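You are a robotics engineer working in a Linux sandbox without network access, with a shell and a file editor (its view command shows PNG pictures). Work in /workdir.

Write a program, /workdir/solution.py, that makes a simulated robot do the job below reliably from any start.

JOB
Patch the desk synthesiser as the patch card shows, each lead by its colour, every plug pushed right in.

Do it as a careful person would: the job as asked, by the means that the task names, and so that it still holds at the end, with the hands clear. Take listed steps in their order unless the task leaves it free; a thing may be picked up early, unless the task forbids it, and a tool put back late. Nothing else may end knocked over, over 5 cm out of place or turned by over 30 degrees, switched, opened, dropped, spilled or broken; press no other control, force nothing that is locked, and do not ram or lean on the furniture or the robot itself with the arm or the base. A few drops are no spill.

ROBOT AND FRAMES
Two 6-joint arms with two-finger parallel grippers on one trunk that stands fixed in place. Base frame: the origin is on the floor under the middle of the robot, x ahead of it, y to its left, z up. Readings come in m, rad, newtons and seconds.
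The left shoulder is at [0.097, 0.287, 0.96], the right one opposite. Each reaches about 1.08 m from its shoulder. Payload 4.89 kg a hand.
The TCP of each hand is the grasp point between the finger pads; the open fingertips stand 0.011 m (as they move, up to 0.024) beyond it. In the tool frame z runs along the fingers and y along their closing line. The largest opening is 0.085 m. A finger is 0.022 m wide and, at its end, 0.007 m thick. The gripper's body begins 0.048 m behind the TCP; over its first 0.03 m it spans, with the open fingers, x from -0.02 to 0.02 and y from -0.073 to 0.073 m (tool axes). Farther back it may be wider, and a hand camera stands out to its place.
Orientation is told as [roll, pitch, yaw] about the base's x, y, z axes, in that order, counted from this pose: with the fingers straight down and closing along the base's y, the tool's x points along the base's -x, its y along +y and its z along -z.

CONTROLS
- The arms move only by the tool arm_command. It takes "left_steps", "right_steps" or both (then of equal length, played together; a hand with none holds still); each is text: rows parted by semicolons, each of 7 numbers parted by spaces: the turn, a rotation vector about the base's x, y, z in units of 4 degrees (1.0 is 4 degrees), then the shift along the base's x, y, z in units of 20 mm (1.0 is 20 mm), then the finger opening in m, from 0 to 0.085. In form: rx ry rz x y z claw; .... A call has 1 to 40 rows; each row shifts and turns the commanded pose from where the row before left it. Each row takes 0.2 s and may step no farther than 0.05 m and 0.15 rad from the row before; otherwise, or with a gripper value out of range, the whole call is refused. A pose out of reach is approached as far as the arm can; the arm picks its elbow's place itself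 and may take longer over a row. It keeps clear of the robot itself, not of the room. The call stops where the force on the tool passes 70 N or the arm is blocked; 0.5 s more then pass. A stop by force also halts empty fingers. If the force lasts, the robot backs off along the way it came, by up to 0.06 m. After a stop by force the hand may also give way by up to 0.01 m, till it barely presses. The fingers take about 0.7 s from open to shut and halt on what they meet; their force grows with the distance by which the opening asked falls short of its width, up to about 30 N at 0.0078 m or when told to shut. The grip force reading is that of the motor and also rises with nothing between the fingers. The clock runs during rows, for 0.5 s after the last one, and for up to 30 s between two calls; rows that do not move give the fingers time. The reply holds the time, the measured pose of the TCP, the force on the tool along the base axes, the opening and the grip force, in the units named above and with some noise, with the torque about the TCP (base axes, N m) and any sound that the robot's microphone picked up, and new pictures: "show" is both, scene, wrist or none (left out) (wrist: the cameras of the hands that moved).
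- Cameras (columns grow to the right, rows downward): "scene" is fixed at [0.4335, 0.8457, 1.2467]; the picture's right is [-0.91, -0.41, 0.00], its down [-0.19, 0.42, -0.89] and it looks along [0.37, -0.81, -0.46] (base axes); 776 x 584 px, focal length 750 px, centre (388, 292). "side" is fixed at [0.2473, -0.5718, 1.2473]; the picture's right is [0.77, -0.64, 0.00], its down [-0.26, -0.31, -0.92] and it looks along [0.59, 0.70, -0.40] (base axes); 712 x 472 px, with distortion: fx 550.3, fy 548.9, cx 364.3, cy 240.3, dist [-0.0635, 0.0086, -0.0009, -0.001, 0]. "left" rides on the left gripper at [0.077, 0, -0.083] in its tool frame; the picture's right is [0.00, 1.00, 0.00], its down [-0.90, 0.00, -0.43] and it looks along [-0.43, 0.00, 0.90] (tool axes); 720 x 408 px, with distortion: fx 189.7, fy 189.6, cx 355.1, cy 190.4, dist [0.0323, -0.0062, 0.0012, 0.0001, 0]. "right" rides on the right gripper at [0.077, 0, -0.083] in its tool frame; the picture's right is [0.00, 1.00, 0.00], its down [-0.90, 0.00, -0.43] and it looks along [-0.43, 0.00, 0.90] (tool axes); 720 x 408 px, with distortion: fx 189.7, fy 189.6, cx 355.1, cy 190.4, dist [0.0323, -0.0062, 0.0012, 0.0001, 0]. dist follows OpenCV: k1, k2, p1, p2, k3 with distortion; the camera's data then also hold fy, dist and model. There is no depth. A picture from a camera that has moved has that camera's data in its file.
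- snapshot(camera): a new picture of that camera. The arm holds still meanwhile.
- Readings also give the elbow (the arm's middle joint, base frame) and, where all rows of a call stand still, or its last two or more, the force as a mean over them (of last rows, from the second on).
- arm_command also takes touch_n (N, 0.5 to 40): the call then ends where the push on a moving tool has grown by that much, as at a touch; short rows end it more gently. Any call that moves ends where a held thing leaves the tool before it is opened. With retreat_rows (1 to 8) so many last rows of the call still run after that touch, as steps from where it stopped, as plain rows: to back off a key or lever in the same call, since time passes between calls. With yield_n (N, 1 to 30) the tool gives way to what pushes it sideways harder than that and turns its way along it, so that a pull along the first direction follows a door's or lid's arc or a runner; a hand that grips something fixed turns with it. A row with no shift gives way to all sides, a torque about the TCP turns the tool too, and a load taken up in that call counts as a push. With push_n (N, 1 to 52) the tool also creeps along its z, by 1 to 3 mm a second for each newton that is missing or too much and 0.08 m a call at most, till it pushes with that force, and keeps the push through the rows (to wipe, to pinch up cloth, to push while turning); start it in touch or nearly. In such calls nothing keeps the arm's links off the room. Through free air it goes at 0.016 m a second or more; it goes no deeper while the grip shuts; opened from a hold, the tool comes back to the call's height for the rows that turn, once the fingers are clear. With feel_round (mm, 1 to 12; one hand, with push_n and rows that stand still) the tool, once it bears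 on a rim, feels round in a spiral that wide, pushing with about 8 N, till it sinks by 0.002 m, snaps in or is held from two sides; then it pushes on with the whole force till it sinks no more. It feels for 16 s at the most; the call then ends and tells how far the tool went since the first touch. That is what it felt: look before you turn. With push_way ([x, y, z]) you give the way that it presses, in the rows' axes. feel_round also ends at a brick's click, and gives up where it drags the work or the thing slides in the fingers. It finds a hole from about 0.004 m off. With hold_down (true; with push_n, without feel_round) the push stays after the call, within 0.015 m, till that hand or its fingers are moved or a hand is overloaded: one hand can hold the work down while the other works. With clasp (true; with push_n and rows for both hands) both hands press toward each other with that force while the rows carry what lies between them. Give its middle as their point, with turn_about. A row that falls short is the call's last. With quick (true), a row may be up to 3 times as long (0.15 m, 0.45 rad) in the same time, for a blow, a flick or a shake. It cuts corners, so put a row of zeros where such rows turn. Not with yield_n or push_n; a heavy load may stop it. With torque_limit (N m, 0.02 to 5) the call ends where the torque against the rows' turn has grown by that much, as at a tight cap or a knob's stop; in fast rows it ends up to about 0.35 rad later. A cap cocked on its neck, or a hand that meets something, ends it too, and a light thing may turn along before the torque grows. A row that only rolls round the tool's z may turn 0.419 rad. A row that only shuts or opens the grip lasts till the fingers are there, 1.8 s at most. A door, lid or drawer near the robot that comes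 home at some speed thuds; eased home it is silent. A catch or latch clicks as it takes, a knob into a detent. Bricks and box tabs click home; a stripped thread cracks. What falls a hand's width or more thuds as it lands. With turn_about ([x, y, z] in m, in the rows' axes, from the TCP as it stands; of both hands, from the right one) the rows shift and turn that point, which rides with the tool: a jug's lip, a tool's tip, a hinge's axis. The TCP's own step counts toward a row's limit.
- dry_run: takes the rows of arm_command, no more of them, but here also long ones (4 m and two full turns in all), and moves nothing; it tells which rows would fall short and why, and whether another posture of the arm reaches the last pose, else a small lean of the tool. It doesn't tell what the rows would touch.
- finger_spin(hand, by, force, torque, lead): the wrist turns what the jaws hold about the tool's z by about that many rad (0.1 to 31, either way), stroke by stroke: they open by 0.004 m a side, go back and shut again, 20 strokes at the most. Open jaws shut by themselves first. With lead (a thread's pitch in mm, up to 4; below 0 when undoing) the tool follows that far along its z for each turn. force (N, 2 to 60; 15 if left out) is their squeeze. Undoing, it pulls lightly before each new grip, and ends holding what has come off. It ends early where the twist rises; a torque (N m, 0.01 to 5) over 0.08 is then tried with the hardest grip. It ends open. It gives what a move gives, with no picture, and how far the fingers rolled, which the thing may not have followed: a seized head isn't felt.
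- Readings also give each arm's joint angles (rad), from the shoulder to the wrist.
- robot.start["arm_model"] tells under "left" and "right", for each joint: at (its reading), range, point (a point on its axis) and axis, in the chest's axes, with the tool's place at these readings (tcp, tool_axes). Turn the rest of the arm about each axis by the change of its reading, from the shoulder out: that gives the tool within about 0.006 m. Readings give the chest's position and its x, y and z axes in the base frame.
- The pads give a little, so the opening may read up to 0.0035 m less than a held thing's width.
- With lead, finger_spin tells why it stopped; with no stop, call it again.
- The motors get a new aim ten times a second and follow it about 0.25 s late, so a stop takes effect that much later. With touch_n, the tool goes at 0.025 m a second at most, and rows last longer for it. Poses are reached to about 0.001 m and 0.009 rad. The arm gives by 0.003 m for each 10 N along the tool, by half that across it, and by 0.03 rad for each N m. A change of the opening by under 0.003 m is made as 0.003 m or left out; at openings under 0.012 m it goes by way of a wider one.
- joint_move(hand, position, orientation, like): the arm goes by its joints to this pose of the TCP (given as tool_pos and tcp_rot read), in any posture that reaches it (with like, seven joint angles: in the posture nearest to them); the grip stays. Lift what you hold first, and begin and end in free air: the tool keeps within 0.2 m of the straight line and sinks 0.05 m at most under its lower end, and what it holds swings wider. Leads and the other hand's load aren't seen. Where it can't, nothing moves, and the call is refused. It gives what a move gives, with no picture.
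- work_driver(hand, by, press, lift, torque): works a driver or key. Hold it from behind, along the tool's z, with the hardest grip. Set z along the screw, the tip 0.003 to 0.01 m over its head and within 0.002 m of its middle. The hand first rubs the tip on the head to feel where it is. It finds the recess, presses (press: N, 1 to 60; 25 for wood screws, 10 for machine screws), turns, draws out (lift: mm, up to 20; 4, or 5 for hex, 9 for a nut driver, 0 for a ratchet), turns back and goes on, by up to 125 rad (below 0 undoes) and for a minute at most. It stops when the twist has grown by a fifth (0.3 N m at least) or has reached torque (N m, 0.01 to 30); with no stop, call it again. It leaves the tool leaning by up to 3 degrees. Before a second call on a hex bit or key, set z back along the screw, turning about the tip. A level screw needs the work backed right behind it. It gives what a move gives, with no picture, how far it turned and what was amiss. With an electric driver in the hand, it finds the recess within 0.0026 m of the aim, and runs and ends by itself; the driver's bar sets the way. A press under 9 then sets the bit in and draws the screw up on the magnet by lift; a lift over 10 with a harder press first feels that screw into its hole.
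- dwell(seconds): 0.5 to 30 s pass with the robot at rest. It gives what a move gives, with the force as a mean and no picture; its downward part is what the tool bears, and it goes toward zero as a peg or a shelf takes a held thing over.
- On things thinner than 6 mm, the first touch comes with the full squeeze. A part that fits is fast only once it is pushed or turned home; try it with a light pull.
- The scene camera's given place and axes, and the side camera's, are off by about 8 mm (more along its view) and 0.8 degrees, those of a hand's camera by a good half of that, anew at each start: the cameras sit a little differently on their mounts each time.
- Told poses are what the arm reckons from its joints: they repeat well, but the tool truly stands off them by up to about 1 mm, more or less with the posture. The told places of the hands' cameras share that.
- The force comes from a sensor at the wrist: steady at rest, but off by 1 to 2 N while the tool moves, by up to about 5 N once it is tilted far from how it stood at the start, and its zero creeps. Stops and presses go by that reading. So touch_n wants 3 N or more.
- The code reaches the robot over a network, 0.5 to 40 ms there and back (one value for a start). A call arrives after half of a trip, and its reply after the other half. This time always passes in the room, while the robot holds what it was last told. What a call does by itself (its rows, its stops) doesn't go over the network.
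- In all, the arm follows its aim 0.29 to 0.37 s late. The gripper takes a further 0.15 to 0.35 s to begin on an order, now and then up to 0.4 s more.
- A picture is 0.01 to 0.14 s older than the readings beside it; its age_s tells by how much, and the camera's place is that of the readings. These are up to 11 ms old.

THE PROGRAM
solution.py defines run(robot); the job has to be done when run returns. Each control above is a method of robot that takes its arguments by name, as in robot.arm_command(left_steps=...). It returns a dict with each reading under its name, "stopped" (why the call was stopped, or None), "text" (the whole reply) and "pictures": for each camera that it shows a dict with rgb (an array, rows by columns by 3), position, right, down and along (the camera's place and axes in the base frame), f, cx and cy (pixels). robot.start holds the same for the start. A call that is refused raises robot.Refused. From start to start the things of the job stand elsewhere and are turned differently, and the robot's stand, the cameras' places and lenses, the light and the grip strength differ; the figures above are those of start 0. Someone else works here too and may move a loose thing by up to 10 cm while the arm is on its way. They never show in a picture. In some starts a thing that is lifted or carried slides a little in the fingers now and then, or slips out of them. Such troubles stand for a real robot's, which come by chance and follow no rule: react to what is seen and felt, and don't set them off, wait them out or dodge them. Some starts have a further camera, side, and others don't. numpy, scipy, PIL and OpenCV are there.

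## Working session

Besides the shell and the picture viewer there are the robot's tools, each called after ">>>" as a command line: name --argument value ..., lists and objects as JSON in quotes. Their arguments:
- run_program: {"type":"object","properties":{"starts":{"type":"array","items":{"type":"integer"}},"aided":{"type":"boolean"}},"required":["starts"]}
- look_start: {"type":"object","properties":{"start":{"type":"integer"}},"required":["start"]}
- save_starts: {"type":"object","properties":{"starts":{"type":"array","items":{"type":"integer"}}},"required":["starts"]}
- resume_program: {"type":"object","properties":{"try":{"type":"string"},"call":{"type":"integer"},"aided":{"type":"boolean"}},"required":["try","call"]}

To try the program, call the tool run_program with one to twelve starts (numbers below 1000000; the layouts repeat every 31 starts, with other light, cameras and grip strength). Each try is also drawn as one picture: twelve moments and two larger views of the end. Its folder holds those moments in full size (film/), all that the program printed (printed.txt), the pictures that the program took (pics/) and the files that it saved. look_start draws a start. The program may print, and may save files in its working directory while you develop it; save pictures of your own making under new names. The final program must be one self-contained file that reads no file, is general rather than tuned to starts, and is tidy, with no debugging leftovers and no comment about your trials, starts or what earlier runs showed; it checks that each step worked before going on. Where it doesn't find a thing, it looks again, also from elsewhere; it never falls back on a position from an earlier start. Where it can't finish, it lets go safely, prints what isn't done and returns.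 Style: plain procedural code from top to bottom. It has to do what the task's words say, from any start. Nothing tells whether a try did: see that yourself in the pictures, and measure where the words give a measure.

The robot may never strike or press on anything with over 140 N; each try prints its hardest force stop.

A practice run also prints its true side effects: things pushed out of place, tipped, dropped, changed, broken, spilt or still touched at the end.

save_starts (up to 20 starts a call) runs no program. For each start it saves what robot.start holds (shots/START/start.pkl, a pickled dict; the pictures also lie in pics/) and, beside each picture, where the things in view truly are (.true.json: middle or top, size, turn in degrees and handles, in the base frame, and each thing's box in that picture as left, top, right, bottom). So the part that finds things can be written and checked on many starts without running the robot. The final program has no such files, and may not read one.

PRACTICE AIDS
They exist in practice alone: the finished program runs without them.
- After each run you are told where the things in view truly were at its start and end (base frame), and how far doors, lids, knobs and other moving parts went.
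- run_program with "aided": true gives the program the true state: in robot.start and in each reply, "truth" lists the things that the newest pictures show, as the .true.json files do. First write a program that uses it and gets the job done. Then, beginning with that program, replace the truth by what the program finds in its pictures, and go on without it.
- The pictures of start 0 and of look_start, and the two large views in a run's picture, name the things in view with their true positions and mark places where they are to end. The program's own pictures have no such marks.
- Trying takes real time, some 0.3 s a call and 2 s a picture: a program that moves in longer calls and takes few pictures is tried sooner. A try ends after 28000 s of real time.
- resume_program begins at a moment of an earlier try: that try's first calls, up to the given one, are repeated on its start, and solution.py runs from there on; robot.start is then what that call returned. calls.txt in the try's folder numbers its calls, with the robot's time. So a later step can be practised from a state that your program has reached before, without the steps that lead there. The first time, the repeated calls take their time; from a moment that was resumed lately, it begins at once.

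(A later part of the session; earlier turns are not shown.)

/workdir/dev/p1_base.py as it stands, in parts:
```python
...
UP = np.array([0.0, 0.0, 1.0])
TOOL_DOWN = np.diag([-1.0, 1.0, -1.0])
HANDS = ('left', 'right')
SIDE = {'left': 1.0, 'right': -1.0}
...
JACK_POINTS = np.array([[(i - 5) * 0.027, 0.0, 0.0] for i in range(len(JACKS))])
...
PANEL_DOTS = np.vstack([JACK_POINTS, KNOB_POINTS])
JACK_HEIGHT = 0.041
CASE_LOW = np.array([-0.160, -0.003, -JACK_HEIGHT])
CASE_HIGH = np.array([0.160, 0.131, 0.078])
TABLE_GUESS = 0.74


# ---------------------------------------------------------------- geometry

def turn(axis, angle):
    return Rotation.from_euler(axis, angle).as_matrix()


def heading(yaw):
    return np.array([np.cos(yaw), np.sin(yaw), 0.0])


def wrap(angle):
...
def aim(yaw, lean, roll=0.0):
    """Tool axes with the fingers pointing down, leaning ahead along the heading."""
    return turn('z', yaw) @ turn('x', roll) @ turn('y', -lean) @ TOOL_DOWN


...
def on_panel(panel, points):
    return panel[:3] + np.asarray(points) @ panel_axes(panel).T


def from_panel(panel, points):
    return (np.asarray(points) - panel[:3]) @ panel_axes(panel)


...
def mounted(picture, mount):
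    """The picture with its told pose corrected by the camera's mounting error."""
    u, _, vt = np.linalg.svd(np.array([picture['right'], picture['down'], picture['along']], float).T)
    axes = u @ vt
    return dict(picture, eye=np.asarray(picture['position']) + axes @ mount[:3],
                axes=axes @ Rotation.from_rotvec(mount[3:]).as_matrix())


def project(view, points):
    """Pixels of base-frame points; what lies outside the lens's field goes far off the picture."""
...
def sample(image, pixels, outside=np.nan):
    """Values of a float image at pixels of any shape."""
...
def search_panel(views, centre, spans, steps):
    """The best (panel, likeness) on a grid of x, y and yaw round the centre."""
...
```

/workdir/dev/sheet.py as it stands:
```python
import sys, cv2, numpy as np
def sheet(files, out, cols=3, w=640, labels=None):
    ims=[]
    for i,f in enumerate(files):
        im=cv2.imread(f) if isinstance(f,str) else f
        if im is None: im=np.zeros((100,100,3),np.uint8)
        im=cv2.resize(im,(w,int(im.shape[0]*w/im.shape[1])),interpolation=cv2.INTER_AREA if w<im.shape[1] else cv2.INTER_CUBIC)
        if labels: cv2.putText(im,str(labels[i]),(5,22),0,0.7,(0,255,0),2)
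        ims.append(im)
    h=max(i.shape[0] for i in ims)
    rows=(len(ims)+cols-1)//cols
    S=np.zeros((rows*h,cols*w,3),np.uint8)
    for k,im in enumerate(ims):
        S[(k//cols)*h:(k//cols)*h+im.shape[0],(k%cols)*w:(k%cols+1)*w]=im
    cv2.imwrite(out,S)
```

>>> run_program --starts '[0,24]' --aided true

```text
start 0: the program ran to its end; ended at 37 s after 29 calls; force stops 0; side effects: none; picture: runs/008_start0/film.png
truly, at the start (base frame, m): yellow patch lead middle [0.757, 0.377, 0.747]; yellow patch plug middle [0.888, 0.388, 0.75], turned -92.0 degrees; yellow patch plug middle [0.887, 0.356, 0.75], turned -92.0 degrees; green patch lead middle [0.761, -0.264, 0.747]; green patch plug middle [0.892, -0.267, 0.75], turned -98.0 degrees; green patch plug middle [0.888, -0.298, 0.75], turned -98.0 degrees; red patch lead middle [0.76, 0.439, 0.747]; red patch plug middle [0.89, 0.45, 0.75], turned -92.0 degrees; red patch plug middle [0.889, 0.418, 0.75], turned -92.0 degrees; blue patch lead middle [0.755, 0.315, 0.747]; blue patch plug middle [0.885, 0.325, 0.75], turned -92.0 degrees; blue patch plug middle [0.884, 0.295, 0.75], turned -92.0 degrees; white patch lead middle [0.773, -0.181, 0.747]; white patch plug middle [0.904, -0.184, 0.75], turned -98.0 degrees; white patch plug middle [0.9, -0.215, 0.75], turned -98.0 degrees; left lead tray middle [0.783, 0.376, 0.745], turned -92.0 degrees
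truly, at the end (base frame, m): yellow patch lead middle [0.757, 0.377, 0.747]; yellow patch plug middle [0.888, 0.388, 0.75], turned -92.0 degrees; yellow patch plug middle [0.887, 0.356, 0.75], turned -92.0 degrees; green patch lead middle [0.761, -0.264, 0.747]; green patch plug middle [0.892, -0.267, 0.75], turned -98.0 degrees; green patch plug middle [0.888, -0.298, 0.75], turned -98.0 degrees; red patch lead middle [0.76, 0.439, 0.747]; red patch plug middle [0.89, 0.45, 0.75], turned -92.0 degrees; red patch plug middle [0.889, 0.418, 0.75], turned -92.0 degrees; blue patch lead middle [0.755, 0.315, 0.747]; blue patch plug middle [0.885, 0.325, 0.75], turned -92.0 degrees; blue patch plug middle [0.884, 0.295, 0.75], turned -92.0 degrees; white patch lead middle [0.773, -0.181, 0.747]; white patch plug middle [0.904, -0.184, 0.75], turned -98.0 degrees; white patch plug middle [0.9, -0.215, 0.75], turned -98.0 degrees; left lead tray middle [0.783, 0.376, 0.745], turned -92.0 degrees
coarse [0.808 0.072 0.781 0.1  ] 0.57
fine [0.8109 0.077  0.7802 0.1127] True {'left': array([ 0.3, -0.1,  4.5, -6.5, -3.9,  1.1]), 'right': array([ 6.1,  0.6,  0.2, -5.2, -1.6,  1.9])}
[{'name': 'desk synthesiser', 'centre': [0.874, 0.083, 0.799], 'size': [0.32, 0.134, 0.119], 'yaw': -83.0, 'tilt': 0, 'foot_top_z': [0.74, 0.859]}]

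start 24: the program ran to its end; ended at 35 s after 29 calls; force stops 0; side effects: none; picture: runs/008_start24/film.png
truly, at the start (base frame, m): yellow patch lead middle [0.855, 0.301, 0.747]; yellow patch plug middle [0.985, 0.292, 0.75], turned -101.0 degrees; yellow patch plug middle [0.98, 0.262, 0.75], turned -101.0 degrees; green patch lead middle [0.81, -0.381, 0.747]; green patch plug middle [0.941, -0.371, 0.75], turned -92.0 degrees; green patch plug middle [0.94, -0.402, 0.75], turned -92.0 degrees; red patch lead middle [0.866, 0.362, 0.747]; red patch plug middle [0.997, 0.353, 0.75], turned -101.0 degrees; red patch plug middle [0.991, 0.322, 0.75], turned -101.0 degrees; blue patch lead middle [0.843, 0.24, 0.747]; blue patch plug middle [0.974, 0.231, 0.75], turned -101.0 degrees; blue patch plug middle [0.968, 0.201, 0.75], turned -101.0 degrees; white patch lead middle [0.813, -0.297, 0.747]; white patch plug middle [0.944, -0.287, 0.75], turned -92.0 degrees; white patch plug middle [0.943, -0.318, 0.75], turned -92.0 degrees; left lead tray middle [0.88, 0.296, 0.745], turned -101.0 degrees
truly, at the end (base frame, m): yellow patch lead middle [0.855, 0.301, 0.747]; yellow patch plug middle [0.985, 0.292, 0.75], turned -101.0 degrees; yellow patch plug middle [0.98, 0.262, 0.75], turned -101.0 degrees; green patch lead middle [0.81, -0.381, 0.747]; green patch plug middle [0.941, -0.371, 0.75], turned -92.0 degrees; green patch plug middle [0.94, -0.402, 0.75], turned -92.0 degrees; red patch lead middle [0.866, 0.362, 0.747]; red patch plug middle [0.997, 0.353, 0.75], turned -101.0 degrees; red patch plug middle [0.991, 0.322, 0.75], turned -101.0 degrees; blue patch lead middle [0.843, 0.24, 0.747]; blue patch plug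 middle [0.974, 0.231, 0.75], turned -101.0 degrees; blue patch plug middle [0.968, 0.201, 0.75], turned -101.0 degrees; white patch lead middle [0.813, -0.297, 0.747]; white patch plug middle [0.944, -0.287, 0.75], turned -92.0 degrees; white patch plug middle [0.943, -0.318, 0.75], turned -92.0 degrees; right lead tray middle [0.838, -0.341, 0.745], turned -92.0 degrees
coarse [ 0.856 -0.03   0.781  0.1  ] 0.59
fine [ 0.8562 -0.0219  0.7801  0.0881] True {'left': array([-4.6,  1.3,  2.7,  0.2,  6.9, -3.3]), 'right': array([  3.8,  -3.3,  -0.1, -12.7,   3.5,  -2.2])}
[{'name': 'desk synthesiser', 'centre': [0.92, -0.016, 0.799], 'size': [0.32, 0.134, 0.119], 'yaw': -85.0, 'tilt': 0, 'foot_top_z': [0.74, 0.859]}]
```

```bash
cd /workdir/dev
cat > stats.py <<'E'
from p1_base import *
import pickle,json,glob
out={}
for s in range(31):
    d=pickle.load(open(f'../shots/{s}/start.pkl','rb'))
    views=[mounted(d['pictures'][c],np.zeros(6)) for c in ('left','right','scene','side')]
    p,l=search_panel(views, np.array([0.84, 0.03, 0.780, 0]), (0.12, 0.15, 0.6), (0.008, 0.006, 0.05))
    p,l=search_panel(views, p, (0.008, 0.008, 0.05), (0.002, 0.002, 0.01))
    T={}
    for f in glob.glob(f'/workdir/shots/{s}/pics/*.true.json'):
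        for t in json.load(open(f))['things']:
            if 'plug' in t['name']: T[(t['name'].split()[0],tuple(t['centre']))]=t
    out[s]=(p,T)
    q={}
    for (c,x),t in T.items(): q.setdefault(c,[]).append((from_panel(p,np.array(x)),x,t['yaw']))
    f=lambda c: sorted([(round(abs(a[0])-0.16,3),round(a[1],3)) for a,_,_ in q[c]])[0]
    print(s,p[:2].round(3),round(np.degrees(p[3])),round(l,2),'blue',*f('blue'),q['blue'][0][2]+90,'white',*f('white'),q['white'][0][2]+90,'red',max(x for _,x,_ in q['red']),'green',max(x for _,x,_ in q['green']))
pickle.dump(out,open('layouts.pkl','wb'))
E
python3 stats.py
```

```text
0 [0.808 0.076] 6 0.58 blue 0.049 0.1 -2.0 white 0.109 0.067 -8.0 red (0.89, 0.45, 0.75) green (0.892, -0.267, 0.75)
1 [ 0.838 -0.024] -15 0.4 blue 0.048 -0.018 1.0 white 0.075 0.083 2.0 red (0.872, 0.337, 0.75) green (0.862, -0.387, 0.75)
2 [ 0.83 -0.05] 7 0.28 blue 0.072 0.082 0.0 white 0.061 0.03 0.0 red (0.882, 0.346, 0.75) green (0.887, -0.349, 0.75)
3 [ 0.866 -0.02 ] 13 0.26 blue 0.097 0.054 1.0 white 0.046 -0.023 -3.0 red (0.86, 0.398, 0.75) green (0.886, -0.31, 0.75)
4 [ 0.854 -0.048] 4 0.4 blue 0.085 0.088 4.0 white 0.054 0.018 0.0 red (0.917, 0.326, 0.75) green (0.888, -0.344, 0.75)
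5 [0.818 0.084] -13 0.61 blue 0.074 0.071 5.0 white 0.086 0.128 -7.0 red (0.927, 0.42, 0.75) green (0.879, -0.267, 0.75)
6 [0.83  0.026] 4 0.38 blue 0.053 0.103 2.0 white 0.099 0.055 -6.0 red (0.914, 0.401, 0.75) green (0.894, -0.313, 0.75)
7 [ 0.826 -0.04 ] -13 0.49 blue 0.078 0.031 -6.0 white 0.072 0.1 1.0 red (0.928, 0.339, 0.75) green (0.872, -0.373, 0.75)
8 [ 0.862 -0.018] -7 0.43 blue 0.059 0.038 -8.0 white 0.095 0.085 8.0 red (0.946, 0.349, 0.75) green (0.933, -0.395, 0.75)
9 [0.83  0.012] 6 0.22 blue 0.071 0.099 -2.0 white 0.073 0.036 3.0 red (0.909, 0.407, 0.75) green (0.898, -0.331, 0.75)
10 [0.838 0.002] 3 0.4 blue 0.082 0.096 3.0 white 0.08 0.045 -2.0 red (0.916, 0.373, 0.75) green (0.892, -0.319, 0.75)
11 [ 0.81 -0.09] 6 0.41 blue 0.064 0.116 -3.0 white 0.088 0.068 -8.0 red (0.912, 0.299, 0.75) green (0.891, -0.413, 0.75)
12 [ 0.804 -0.004] 5 0.53 blue 0.071 0.08 -8.0 white 0.068 0.053 13.0 red (0.886, 0.387, 0.75) green (0.901, -0.339, 0.75)
13 [ 0.856 -0.108] -3 0.31 blue 0.093 0.041 -8.0 white 0.059 0.087 11.0 red (0.931, 0.296, 0.75) green (0.953, -0.444, 0.75)
14 [0.852 0.03 ] 6 0.27 blue 0.055 0.09 2.0 white 0.094 -0.002 -5.0 red (0.915, 0.377, 0.75) green (0.868, -0.307, 0.75)
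15 [0.88  0.056] 11 0.51 blue 0.053 0.128 -3.0 white 0.086 -0.014 7.0 red (0.971, 0.445, 0.75) green (0.929, -0.302, 0.75)
16 [0.808 0.032] -4 0.42 blue 0.063 0.079 1.0 white 0.091 0.082 3.0 red (0.9, 0.373, 0.75) green (0.878, -0.339, 0.75)
17 [ 0.854 -0.036] -10 0.56 blue 0.061 -0.013 -8.0 white 0.087 0.051 8.0 red (0.903, 0.338, 0.75) green (0.876, -0.402, 0.75)
18 [0.836 0.028] 9 0.37 blue 0.037 0.107 1.0 white 0.113 0.022 -3.0 red (0.911, 0.394, 0.75) green (0.894, -0.322, 0.75)
19 [0.842 0.014] -2 0.33 blue 0.067 0.034 1.0 white 0.081 0.043 1.0 red (0.881, 0.395, 0.75) green (0.88, -0.343, 0.75)
20 [0.828 0.072] 3 0.34 blue 0.058 0.126 0.0 white 0.083 0.041 -4.0 red (0.94, 0.452, 0.75) green (0.877, -0.251, 0.75)
21 [0.814 0.036] -12 0.36 blue 0.069 0.027 -22.0 white 0.084 0.11 3.0 red (0.945, 0.398, 0.75) green (0.878, -0.341, 0.75)
22 [0.828 0.044] 10 0.3 blue 0.066 0.123 -3.0 white 0.06 0.006 4.0 red (0.92, 0.443, 0.75) green (0.879, -0.287, 0.75)
23 [0.862 0.026] 28 0.18 blue 0.002 0.142 2.0 white 0.056 -0.11 11.0 red (0.909, 0.359, 0.75) green (0.885, -0.33, 0.75)
24 [ 0.842 -0.006] 6 0.4 blue 0.033 0.146 -11.0 white 0.13 0.073 -2.0 red (0.997, 0.353, 0.75) green (0.941, -0.371, 0.75)
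25 [0.834 0.064] 11 0.46 blue 0.054 0.107 2.0 white 0.087 -0.002 3.0 red (0.891, 0.419, 0.75) green (0.888, -0.294, 0.75)
26 [0.808 0.08 ] -10 0.49 blue 0.063 0.035 -1.0 white 0.081 0.119 -4.0 red (0.884, 0.448, 0.75) green (0.875, -0.262, 0.75)
27 [0.834 0.01 ] 2 0.53 blue 0.066 0.072 4.0 white 0.082 0.015 15.0 red (0.888, 0.362, 0.75) green (0.889, -0.342, 0.75)
28 [0.86 0.04] -23 0.4 blue 0.063 -0.009 3.0 white 0.09 0.125 -3.0 red (0.933, 0.371, 0.75) green (0.87, -0.322, 0.75)
29 [ 0.814 -0.106] 11 0.57 blue 0.055 0.148 3.0 white 0.055 0.006 2.0 red (0.912, 0.257, 0.75) green (0.865, -0.431, 0.75)
30 [0.824 0.026] -14 0.53 blue 0.063 0.027 1.0 white 0.062 0.097 1.0 red (0.901, 0.391, 0.75) green (0.867, -0.328, 0.75)
```

```bash
cd /workdir/dev; sed -i 's/^JACK_HEIGHT = 0.041/JACK_HEIGHT = 0.040/; s/0.131, 0.078\]/0.131, 0.079]/' p1_base.py; python3 - <<'E'
from p1_base import *
from sheet import *
import pickle
S=pickle.load(open('../runs/008_start0/survey.pkl','rb'))
m=S['mounts']['left']
def ortho(v,z,xs,ys):
    X=np.stack([*np.meshgrid(xs,ys,indexing='ij'),np.full((len(xs),len(ys)),z)],-1)
    return cv2.remap(v['rgb'],project(v,X).astype(np.float32),None,cv2.INTER_CUBIC)[:,:,::-1].copy()
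ims=[]
xs=np.arange(0.945,0.835,-0.0002); ys=np.arange(0.37,0.27,-0.0002)
for v in [mounted(pickle.load(open('../runs/005_start0/p0.pkl','rb'))['pictures']['left'],m), mounted([l for l in S['log'] if l['tag']=='tray'][0]['pic'],m),mounted(pickle.load(open('../runs/003_start0/p2.pkl','rb'))['pictures']['left'],m)]:
    im=ortho(v,0.7505,xs,ys)
    for x in np.arange(0.84,0.945,0.01):
        r=int(round((0.945-x)/0.0002)); cv2.line(im,(0,r),(25,r),(255,255,255),1); cv2.putText(im,'%d'%round(x*1000),(28,r+4),0,0.4,(255,255,255))
    for y in np.arange(0.28,0.37,0.01):
        c=int(round((0.37-y)/0.0002)); cv2.line(im,(c,0),(c,20),(255,255,255),1); cv2.putText(im,'%d'%round(y*1000),(c-12,32),0,0.4,(255,255,255))
    ims.append(im)
cv2.imwrite('../view/a.png',np.hstack(ims))
L=[l['pic']['rgb'][:,:,::-1].copy() for l in S['log'] if l['tag'] in('card','tray','park')]
sheet([L[0],L[2],L[3],L[5]],'../view/b.png',cols=2,w=720)
E
```

```text
(no output)
```

View /workdir/view/a.png

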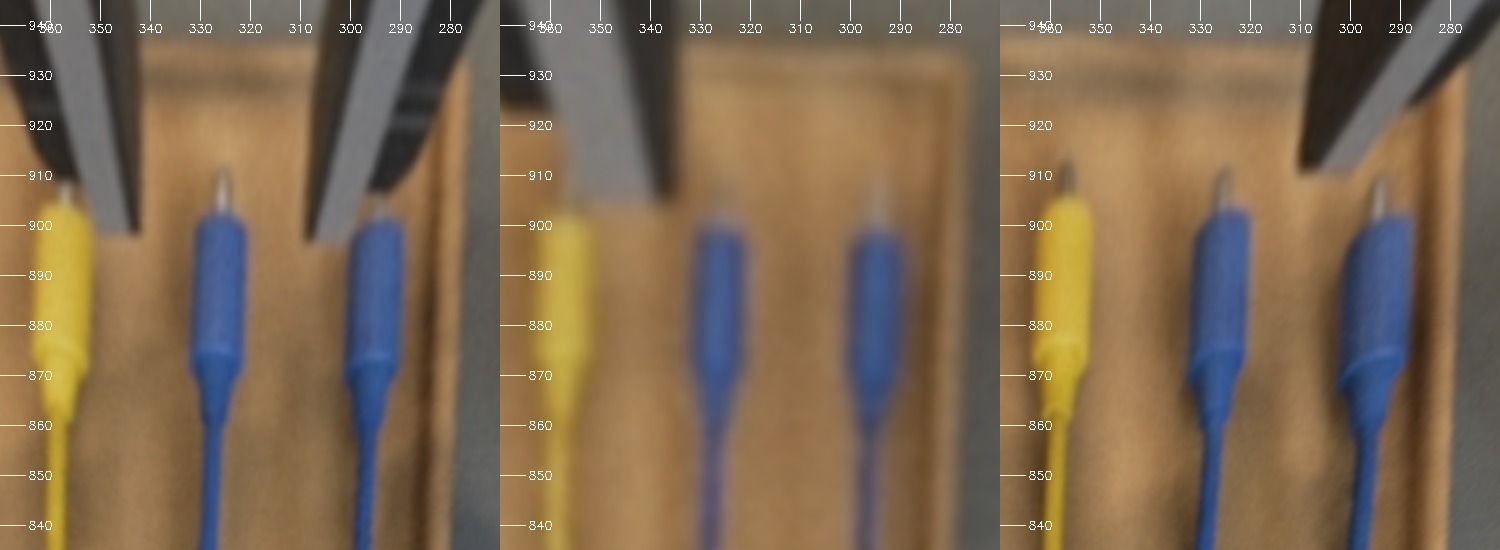

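View /workdir/view/b.png

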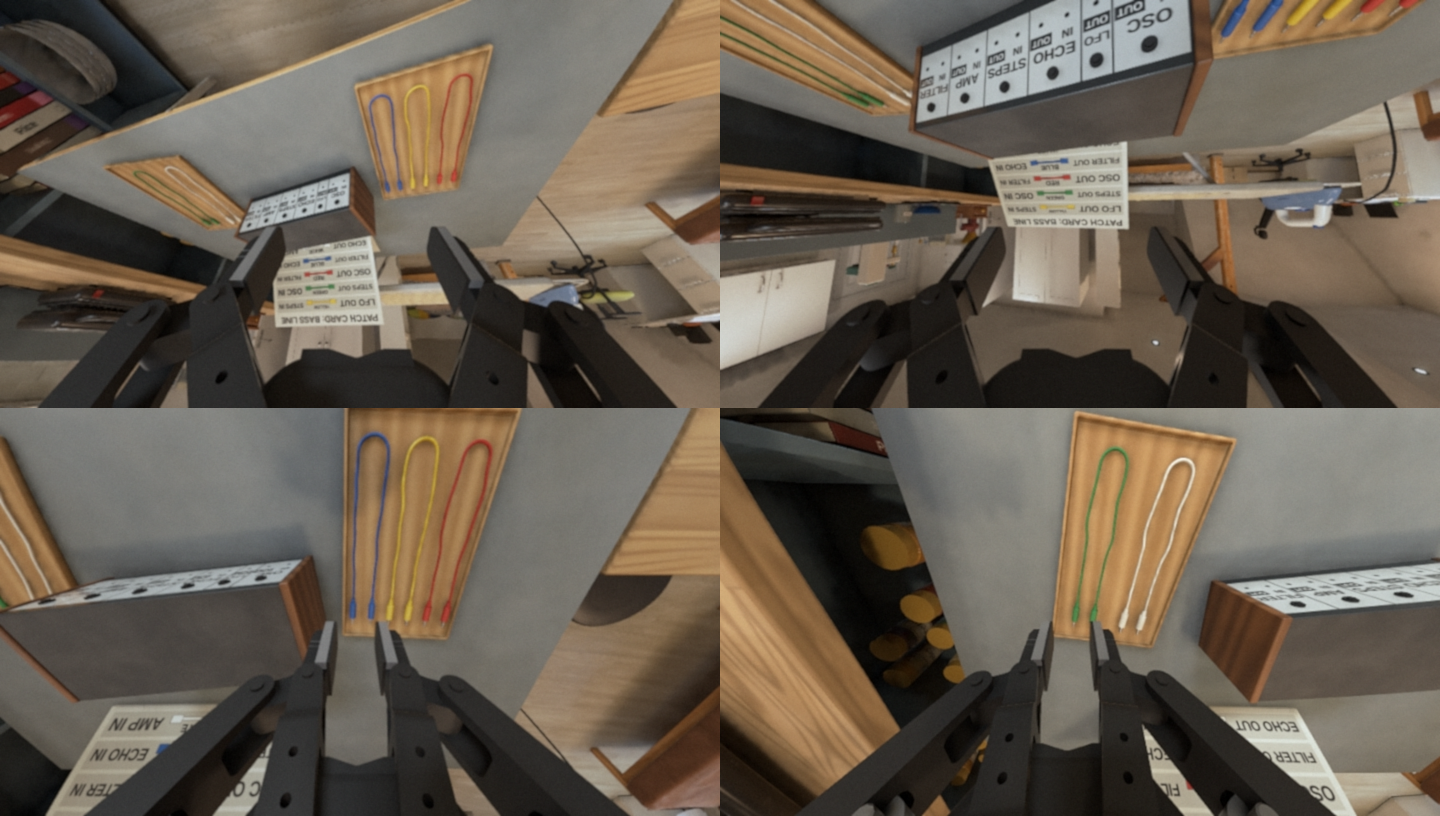

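```bash
cd /workdir/dev
python3 - <<'E'
from p1_base import *
import pickle
Ly=pickle.load(open('layouts.pkl','rb'))
A={}
for s in range(31):
    d=pickle.load(open(f'../shots/{s}/start.pkl','rb')); p,T=Ly[s]
    for h in HANDS:
        v=mounted(d['pictures'][h],np.zeros(6)); im=v['rgb'].astype(np.float32)
        X=np.stack(np.meshgrid(np.linspace(-0.12,0.12,20),np.linspace(-0.17,-0.05,10),[-0.04]),-1).reshape(-1,3)
        px=project(v,on_panel(p,X)); ok=(px[:,1]<215)&(px[:,1]>0)
        if ok.sum()<30: continue
        t=np.nanmedian(sample(im,px[ok]),0); A.setdefault('table',[]).append(t)
        for (c,x),th in T.items():
            if (x[1]>0)!=(h=='left'): continue
            q=project(v,np.array(x)-[0.003,0,0])
            if q[1]>222: continue
            a=im[int(q[1])-4:int(q[1])+5,int(q[0])-5:int(q[0])+6].reshape(-1,3)/t
            k={'red':a[:,0]-2*a[:,1],'yellow':a[:,1]-a[:,2],'green':a[:,1]-a[:,0],'blue':a[:,2]-a[:,0],'white':a[:,2]}[c]
            A.setdefault(c,[]).append(a[np.argsort(-k)[:5]].mean(0))
            w=project(v,np.array(x)+[0.036,0,-0.005]); A.setdefault('wood',[]).append(sample(im,w[None])[0]/t)
for k,a in A.items():
    a=np.array(a); n=a/a.sum(1,keepdims=True)
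    print(k,len(a),'med',np.median(a,0).round(2),'lo',np.percentile(a,3,0).round(2),'hi',np.percentile(a,97,0).round(2),'chroma',np.median(n,0).round(3),n.std(0).round(3))
def stretch(hand,p,R):
    w=p-0.242*R[:,2]-np.array([0.06,SIDE[hand]*0.42,0.96])
    az=np.arctan2(w[1],w[0])+SIDE[hand]*np.arcsin(0.127/np.hypot(*w[:2]))
    out=heading(az); ax=np.cross(UP,out); link=np.cross(R[:,2],ax); link/=np.linalg.norm(link)
    link*=np.sign(link@out)
    e=w-0.1*link
    return np.hypot(e@out,e[2])
print(stretch('left',np.array([0.6651,0.4481,1.0978]),TOOL_DOWN), np.sqrt(0.425**2+0.392**2+2*0.425*0.392*np.cos(1.419)))
print(stretch('right',np.array([0.5434,-0.1394,1.1406]),TOOL_DOWN), np.sqrt(0.425**2+0.392**2+2*0.425*0.392*np.cos(1.45)))
for s in range(31):
    p,T=Ly[s]; o=[]
    for h,j in (('left',10),('left',9),('left',5),('right',0),('right',4)):
        for roll in range(0,45,5):
            R=aim(p[3],0.21,-SIDE[h]*np.radians(roll))
            if stretch(h,on_panel(p,JACK_POINTS[j]+[0,-0.008,0])-0.021*R[:,2],R)<0.80: break
        o.append(roll)
    R=aim(0,0.21)
    print(s,o,round(max(stretch('left' if x[1]>0 else 'right',np.array(x)-0.021*R[:,2],R) for c,x in T),3),end=' | ')
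E
```

```text
table 58 med [131.84 126.22 116.47] lo [106.94 102.96  90.95] hi [154.93 149.27 141.04] chroma [0.351 0.337 0.311] [0.012 0.003 0.01 ]
yellow 2 med [1.58 1.34 0.64] lo [1.55 1.3  0.59] hi [1.61 1.38 0.69] chroma [0.445 0.377 0.179] [0.007 0.002 0.009]
wood 7 med [1.37 1.07 0.75] lo [1.28 0.98 0.67] hi [1.45 1.14 0.8 ] chroma [0.431 0.336 0.233] [0.005 0.002 0.003]
red 2 med [1.31 0.55 0.44] lo [1.3  0.55 0.43] hi [1.33 0.55 0.44] chroma [0.571 0.24  0.19 ] [0.006 0.001 0.005]
blue 3 med [0.6  0.71 1.05] lo [0.59 0.69 0.97] hi [0.6  0.81 1.28] chroma [0.252 0.303 0.446] [0.021 0.001 0.021]
0.6217690882779587 0.6202205416297428
0.6131964828828643 0.6119154539257907
0 [0, 0, 0, 5, 0] 0.717 | 1 [0, 0, 0, 10, 0] 0.688 | 2 [15, 10, 0, 0, 0] 0.692 | 3 [25, 15, 0, 0, 0] 0.691 | 4 [20, 15, 0, 0, 0] 0.732 | 5 [0, 0, 0, 25, 0] 0.725 | 6 [0, 0, 0, 5, 0] 0.715 | 7 [0, 0, 0, 0, 0] 0.723 | 8 [10, 0, 0, 10, 0] 0.735 | 9 [5, 0, 0, 0, 0] 0.699 | 10 [5, 0, 0, 0, 0] 0.718 | 11 [20, 10, 0, 0, 0] 0.728 | 12 [0, 0, 0, 0, 0] 0.683 | 13 [35, 25, 0, 0, 0] 0.735 | 14 [5, 0, 0, 10, 0] 0.715 | 15 [15, 5, 0, 25, 0] 0.751 | 16 [0, 0, 0, 5, 0] 0.698 | 17 [5, 0, 0, 10, 0] 0.694 | 18 [5, 0, 0, 0, 0] 0.71 | 19 [0, 0, 0, 10, 0] 0.681 | 20 [0, 0, 0, 15, 0] 0.728 | 21 [0, 0, 0, 10, 0] 0.723 | 22 [0, 0, 0, 0, 0] 0.7 | 23 [20, 15, 0, 0, 0] 0.712 | 24 [10, 5, 0, 0, 0] 0.778 | 25 [0, 0, 0, 5, 0] 0.696 | 26 [0, 0, 0, 20, 0] 0.697 | 27 [0, 0, 0, 0, 0] 0.695 | 28 [0, 0, 0, 30, 5] 0.737 | 29 [25, 20, 0, 0, 0] 0.747 | 30 [0, 0, 0, 15, 0] 0.702 | 
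```

```bash
cd /workdir/dev; python3 - <<'E'
s=open('p1_base.py').read()
s=s.replace("TABLE_GUESS = 0.74\n","""TABLE_GUESS = 0.74

# A plug is x, y, z of its barrel's middle, its yaw and its pitch. Lengths run from there toward the pin.
COLOURS = ('red', 'yellow', 'green', 'blue', 'white')
RADIUS = 0.0055
SHOULDER = 0.013
PIN = 0.014
TIP = SHOULDER + PIN
BOOT_END = -0.023
PLUG_PARTS = [((SHOULDER, RADIUS), (-SHOULDER, RADIUS)), ((-SHOULDER, 0.004), (BOOT_END, 0.0027))]
TRAY_FLOOR = 0.005
TRAY_RIM = 0.011
""")
open('p1_base.py','w').write(s)
E
cat > p2_plugs.py <<'E'


# ---------------------------------------------------------------- plugs and cables

def ramp(values, low, high):
    return np.clip((values - low) / (high - low), 0, 1)


def table_colour(view, panel):
    """The camera's colour cast, taken from the grey table before the panel."""
    spots = np.stack(np.meshgrid(np.linspace(-0.1, 0.1, 15), np.linspace(-0.17, -0.05, 10), [-JACK_HEIGHT]), -1)
    colour = np.nanmedian(sample(view['rgb'].astype(np.float32), project(view, on_panel(panel, spots[:, :, 0]))),
                          axis=(0, 1))
    return (colour / colour.mean()).astype(np.float32)


def colour_maps(view):
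    """How much each pixel looks like each lead, like wood and like the table, from 0 to 1."""
    rgb = cv2.GaussianBlur(view['rgb'].astype(np.float32), (0, 0), 0.6) / view['cast']
    r, g, b = np.moveaxis((rgb + 3) / (rgb.sum(axis=2, keepdims=True) + 9), 2, 0)
    around = cv2.medianBlur(np.clip(rgb[..., 1], 1, 255).astype(np.uint8), 51).astype(np.float32)
    maps = {'red': ramp(g, 0.32, 0.24) * ramp(r - b, 0.12, 0.22),
            'yellow': ramp(g, 0.345, 0.395) * ramp(r - g, -0.02, 0.02) * ramp(r - b, 0.08, 0.18),
            'green': ramp(g, 0.35, 0.45) * ramp(g - r, -0.04, 0.02),
            'blue': ramp(b - r, 0.05, 0.22),
            'white': ramp(rgb[..., 2] / around, 1.03, 1.38) * ramp(b - r, 0.10, 0.05)}
    maps['lead'] = np.max([maps[colour] for colour in COLOURS], axis=0)
    maps['wood'] = ramp(r - b, 0.07, 0.13) * (1 - maps['lead'])
    maps['table'] = ramp(r - b, 0.10, 0.05) * (1 - maps['lead'])
    return maps


def box_points(low, high, spacing):
    """Points spread over the faces of a box."""
    grid = np.stack(np.meshgrid(*[np.linspace(a, b, int(np.ceil((b - a) / spacing)) + 1)
                                  for a, b in zip(low, high)]), -1).reshape(-1, 3)
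    return grid[(np.isclose(grid, low) | np.isclose(grid, high)).any(axis=1)]


def open_pixels(view, panel, taken):
    """1 where the picture shows neither the own gripper, nor the case, nor the plugs in the taken jacks."""
    height, width = view['rgb'].shape[:2]
    mask = np.ones((height, width), np.uint8)
    middle = project(view, view['pinch'])
    wedge = middle + np.array([[-42, -20], [42, -20], [125, 28], [330, 190], [-330, 190], [-125, 28]])
    cv2.fillConvexPoly(mask, wedge.astype(np.int32), 0)
    boxes = [(CASE_LOW - 0.003, CASE_HIGH + 0.003)]
    boxes += [(JACK_POINTS[jack] - [0.009, 0.040, 0.009], JACK_POINTS[jack] + [0.009, 0, 0.009]) for jack in taken]
    for low, high in boxes:
        pixels = project(view, on_panel(panel, box_points(low, high, 0.008)))
        pixels = pixels[pixels[:, 0] > -999]
        if len(pixels) > 2:
            cv2.fillConvexPoly(mask, cv2.convexHull(pixels.astype(np.int32)), 0)
    return mask.astype(np.float32)


def seen_at(view, name, points):
    """One of the view's maps at base-frame points; 0 where they are hidden."""
    pixels = project(view, points)
    return sample(view['maps'][name], pixels, 0.0) * sample(view['open'], pixels, 0.0)


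def plug_axes(plug):
    """Columns: toward the pin, to its left, up."""
    return turn('z', plug[3]) @ turn('y', -plug[4])


def level_grid(centre, yaw, ahead, across):
    """Points of a level plane, by rows along the heading and columns to its left."""
    return centre + ahead[:, None, None] * heading(yaw) + across[None, :, None] * heading(yaw + np.pi / 2)


def plug_stencil(yaw, cell):
    """A filter that answers to a barrel with a boot behind it and nothing before or beside it."""
    span = np.arange(-16, 17) * cell
    ahead = span[:, None] * np.cos(yaw) + span[None] * np.sin(yaw)
    aside = np.abs(span[None] * np.cos(yaw) - span[:, None] * np.sin(yaw))
    zones = [(1.0, (np.abs(ahead) < 0.012) & (aside < 0.0042)),
             (0.4, (ahead < -0.014) & (ahead > -0.023) & (aside < 0.0022)),
             (-0.8, (ahead > 0.017) & (ahead < 0.023) & (aside < 0.0045)),
             (-0.6, (np.abs(ahead) < 0.012) & (aside > 0.0085) & (aside < 0.0115))]
    return sum(weight * zone / zone.sum() for weight, zone in zones).astype(np.float32) / 1.4


def spot_plugs(view, colour, centre, span):
    """Rough poses of this colour's plugs that lie within span of the centre, the likeliest first."""
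    cell = 0.0015
    steps = np.arange(-span, span, cell)
    grid = level_grid(centre, 0.0, steps, steps)
    sight = grid - view['eye']
    plan = seen_at(view, colour, grid) * (-sight[..., 2] > 0.45 * np.linalg.norm(sight, axis=-1))
    yaws = np.arange(-np.pi, np.pi, np.pi / 18)
    answers = np.array([cv2.filter2D(plan.astype(np.float32), -1, plug_stencil(yaw, cell)) for yaw in yaws])
    best = answers.max(axis=0)
    peaks = np.argwhere((best == ndimage.maximum_filter(best, 7)) & (best > 0.4))
    plugs = []
    for row, column in sorted(peaks, key=lambda peak: -best[tuple(peak)])[:6]:
        if all(np.linalg.norm(grid[row, column] - other[:3]) > 0.010 for other in plugs):
            plugs.append(np.r_[grid[row, column], yaws[answers[:, row, column].argmax()], 0.0])
    return plugs


def outline_distance(view, plug, pixels):
    """Distance in pixels from the outline that the plug would have, below zero inside it."""
    angles = np.linspace(0, 2 * np.pi, 16, endpoint=False)
    distances = []
    for part in PLUG_PARTS:
        rings = np.vstack([np.stack([0 * angles + along, radius * np.cos(angles), radius * np.sin(angles)], -1)
                           for along, radius in part])
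        points = project(view, plug[:3] + rings @ plug_axes(plug).T)
        hull = points[cv2.convexHull(points.astype(np.float32), returnPoints=False)[:, 0]]
        edges = np.roll(hull, -1, axis=0) - hull
        normals = edges[:, ::-1] * [1, -1] / (np.linalg.norm(edges, axis=1, keepdims=True) + 1e-9)
        distances.append((pixels @ normals.T - (hull * normals).sum(axis=1)).max(axis=1))
    return np.min(distances, axis=0)


def plug_pixels(view, colour, plug):
    """The pixels on and round a plug that tell where it is, and their colour values."""
    middle = project(view, plug[:3])
    scale = view['f'] / np.linalg.norm(plug[:3] - view['eye'])
    steps = np.arange(-int(0.045 * scale), int(0.045 * scale) + 1)
    pixels = np.round(middle) + np.stack(np.meshgrid(steps, steps), -1).reshape(-1, 2)
    tail = project(view, plug[:3] + (BOOT_END + 0.002) * plug_axes(plug)[:, 0])
    values = sample(view['maps'][colour], pixels, 0.0)
    keep = (outline_distance(view, plug, pixels) < 2.5 + 0.002 * scale) & ((pixels - tail) @ (middle - tail) > 0)
    keep &= (sample(view['open'], pixels, 0.0) > 0.99) & (sample(view['maps']['lead'], pixels, 0.0) < values + 0.3)
    return pixels[keep], values[keep]


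def fit_plug(views, colour, plug, slack):
    """The plug's pose that best explains the views, and how well it does, from 0 to 1.

    The height and pitch keep to the given ones as far as the views do not tell more than slack (m, rad) allows.
    """
    def covers(pose, view, pixels):
        return 1 / (1 + np.exp(np.clip(outline_distance(view, pose, pixels) / 0.55, -30, 30)))

    def misfit(pose, seen):
        rows = [(pose[[2, 4]] - plug[[2, 4]]) / slack * 0.5]
        for view, pixels, values in seen:
            cover = covers(pose, view, pixels)
            rows.append(values - cover * np.clip(values @ cover / (cover @ cover + 1e-9), 0.6, 1.1))
        return np.concatenate(rows)

    pose = np.array(plug, float)
    for _ in range(2):
        seen = [(view, *plug_pixels(view, colour, pose)) for view in views]
        seen = [entry for entry in seen if len(entry[1]) > 60]
        if not seen:
            return pose, 0.0
        units = np.array([0.001, 0.001, 0.001, 0.05, 0.05])
        start = pose
        pose = start + units * least_squares(lambda change: misfit(start + units * (change - 1), seen), np.ones(5),
                                             diff_step=0.02, loss='soft_l1', f_scale=0.3, max_nfev=15).x - units
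    view, pixels, values = seen[-1]
    return pose, float(np.nan_to_num(np.corrcoef(covers(pose, view, pixels), values + 1e-6 * pixels[:, 0])[0, 1]))
E
cat > t1.py <<'E'
exec(open('p1_base.py').read()+open('p2_plugs.py').read())
import pickle,time
from sheet import sheet
def prep(pic,m,cast,panel):
    v=mounted(pic,m); v['cast']=cast
    R0=mounted(pic,np.zeros(6))['axes']; C=np.array([[0,1,0],[-0.9027,0,-0.4302],[-0.4302,0,0.9027]]).T
    Rt=R0@C.T; v['pinch']=pic['position']+Rt@(np.array([0,0,0.021])-[0.077,0,-0.083])
    v['maps']=colour_maps(v); v['open']=open_pixels(v,panel,[]); return v
ims=[]
for st in (0,24):
    S=pickle.load(open(f'../runs/008_start{st}/survey.pkl','rb'))
    for h in HANDS:
        m=S['mounts'][h]; L=[l for l in S['log'] if l['hand']==h]
        cast=table_colour(mounted(L[0]['pic'],m),S['panel'])
        l=[l for l in L if l['tag']=='tray'][0]
        t=time.time(); v=prep(l['pic'],m,cast,S['panel']); print(cast,time.time()-t)
        M=v['maps']; o=np.stack([M['blue']+M['white'],M['green']+M['yellow']+M['white'],M['red']+M['yellow']+M['white']],-1)*255+M['wood'][...,None]*[0,30,60]+M['table'][...,None]*50
        ims.append(np.clip(o*(0.4+0.6*v['open'][...,None]),0,255).astype(np.uint8))
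        for c in COLOURS:
            t=time.time(); P=spot_plugs(v,c,np.r_[v['eye'][:2]+[0.08,0],0.7505],0.3); t1=time.time()-t
            for p in P:
                t=time.time(); q,g=fit_plug([v],c,p,np.array([1e-4,1e-3]))
                print(st,h,c,(q[:3]+0.002*plug_axes(q)[:,0]).round(4),np.degrees(q[3:]).round(1),round(g,2),round(t1,2),round(time.time()-t,2))
    if st==0:
        m=S['mounts']['left']; cast=table_colour(mounted(S['log'][0]['pic'],m),S['panel'])
        V=[prep([l for l in S['log'] if l['tag']=='tray'][0]['pic'],m,cast,S['panel'])]+[prep(pickle.load(open(f'../runs/003_start0/p{k}.pkl','rb'))['pictures']['left'],m,cast,S['panel']) for k in (1,2)]
        for c,y in (('blue',0.295),('blue',0.325),('yellow',0.356),('yellow',0.388),('red',0.418),('red',0.45)):
            q,g=fit_plug(V,c,np.array([0.885,y,0.7505,0,0]),np.array([0.01,0.3])); print('  multi',c,(q[:3]+0.002*plug_axes(q)[:,0]).round(4),np.degrees(q[3:]).round(1),round(g,2))
sheet(ims,'../view/a.png',cols=2,w=720)
E
python3 t1.py
```

```text
[1.007396  1.0116327 0.9809714] 0.04790997505187988
0 left red [0.8901 0.451  0.7505] [-2.1 -0. ] 0.99 0.29 0.03
0 left red [0.8886 0.4192 0.7505] [-2.3 -0. ] 0.99 0.29 0.03
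0 left red [0.8812 0.4514 0.7505] [-183.   -0.] 0.91 0.29 0.05
0 left red [0.8798 0.4195 0.7505] [-182.2   -0. ] 0.92 0.29 0.05
0 left red [0.6692 0.4511 0.7505] [-159.7    0. ] 0.51 0.29 0.08
0 left red [0.7077 0.4602 0.7505] [175.7   0. ] 0.56 0.29 0.08
0 left yellow [0.8866 0.388  0.7505] [-2.7 -0. ] 0.99 0.24 0.03
0 left yellow [0.8856 0.3571 0.7505] [-2.9 -0. ] 0.99 0.24 0.04
0 left yellow [0.8777 0.3884 0.7505] [-182.7   -0. ] 0.93 0.24 0.04
0 left yellow [0.6763 0.3618 0.7505] [-187.7    0. ] 0.69 0.24 0.08
0 left blue [0.8937 0.2943 0.7505] [-2.1  0. ] 0.88 0.24 0.05
0 left blue [0.8795 0.2949 0.7505] [-182.    0.] 0.85 0.24 0.04
0 left blue [0.8942 0.326  0.7505] [-1.8  0. ] 0.87 0.24 0.05
0 left blue [0.8799 0.3265 0.7505] [-182.2    0. ] 0.81 0.24 0.04
[1.0196973  1.0154052  0.96489745] 0.024747610092163086
0 right red [ 0.6512 -0.5549  0.7505] [-101.    0.] 0.62 0.24 0.08
0 right red [ 0.6559 -0.5428  0.7505] [90.1 -0. ] 0.65 0.24 0.08
0 right green [ 0.8909 -0.2976  0.7505] [-6.5  0. ] 0.98 0.23 0.05
0 right green [ 0.8759 -0.296   0.7505] [-186.2    0. ] 0.89 0.23 0.05
0 right green [ 0.8967 -0.2673  0.7505] [-7.  0.] 0.98 0.23 0.05
0 right green [ 0.8839 -0.2657  0.7505] [177.   0.] 0.88 0.23 0.05
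0 right white [ 0.9052 -0.1828  0.7505] [-6.8 -0. ] 0.93 0.23 0.05
0 right white [ 0.8711 -0.5785  0.7505] [-28.3  -0. ] 0.71 0.23 0.05
0 right white [ 0.8653 -0.5756  0.7505] [155.9   0. ] 0.8 0.23 0.06
0 right white [ 0.6635 -0.5966  0.7505] [-102.9    0. ] 0.5 0.23 0.06
0 right white [ 0.6714 -0.5645  0.7505] [93.6 -0. ] 0.67 0.23 0.08
  multi blue [0.8872 0.2928 0.7476] [-7.6 -6.2] 0.96
  multi blue [0.8888 0.3242 0.7465] [-7.1 -9.8] 0.95
  multi yellow [0.8886 0.3569 0.7476] [-3.4 -5.3] 0.99
  multi yellow [0.8878 0.3884 0.7496] [-1.4 -8.1] 0.98
  multi red [0.8881 0.4188 0.7518] [-0.  -4.3] 0.99
  multi red [0.8891 0.4499 0.7521] [-0.7 -1.5] 0.99
[1.0497559 1.0094582 0.9407859] 0.026444673538208008
24 left red [0.7795 0.3879 0.7505] [-172.4   -0. ] 0.59 0.25 0.07
24 left red [0.7741 0.3673 0.7505] [151.8   0. ] 0.59 0.25 0.07
24 left red [0.8828 0.3754 0.7505] [-10.5   0. ] 0.73 0.25 0.05
24 left red [0.8165 0.3893 0.7505] [169.  -0.] 0.67 0.25 0.06
24 left red [0.8845 0.34   0.7505] [-1.  0.] 0.67 0.25 0.06
24 left red [0.8149 0.3888 0.7505] [-4.5 -0. ] 0.66 0.25 0.06
24 left white [0.9129 0.5704 0.7505] [-198.   -0.] 0.71 0.23 0.07
24 left white [0.927  0.566  0.7505] [-9.5  0. ] 0.67 0.23 0.06
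24 left white [0.9147 0.5744 0.7505] [143.2  -0. ] 0.7 0.23 0.04
24 left white [0.8776 0.5633 0.7505] [183.7  -0. ] 0.34 0.23 0.06
[1.013476   1.0164436  0.97008044] 0.019657611846923828
24 right white [ 0.9005 -0.2859  0.7505] [-1.2  0. ] 0.72 0.24 0.06
24 right white [ 0.8866 -0.2855  0.7505] [-180.7    0. ] 0.56 0.24 0.07
```

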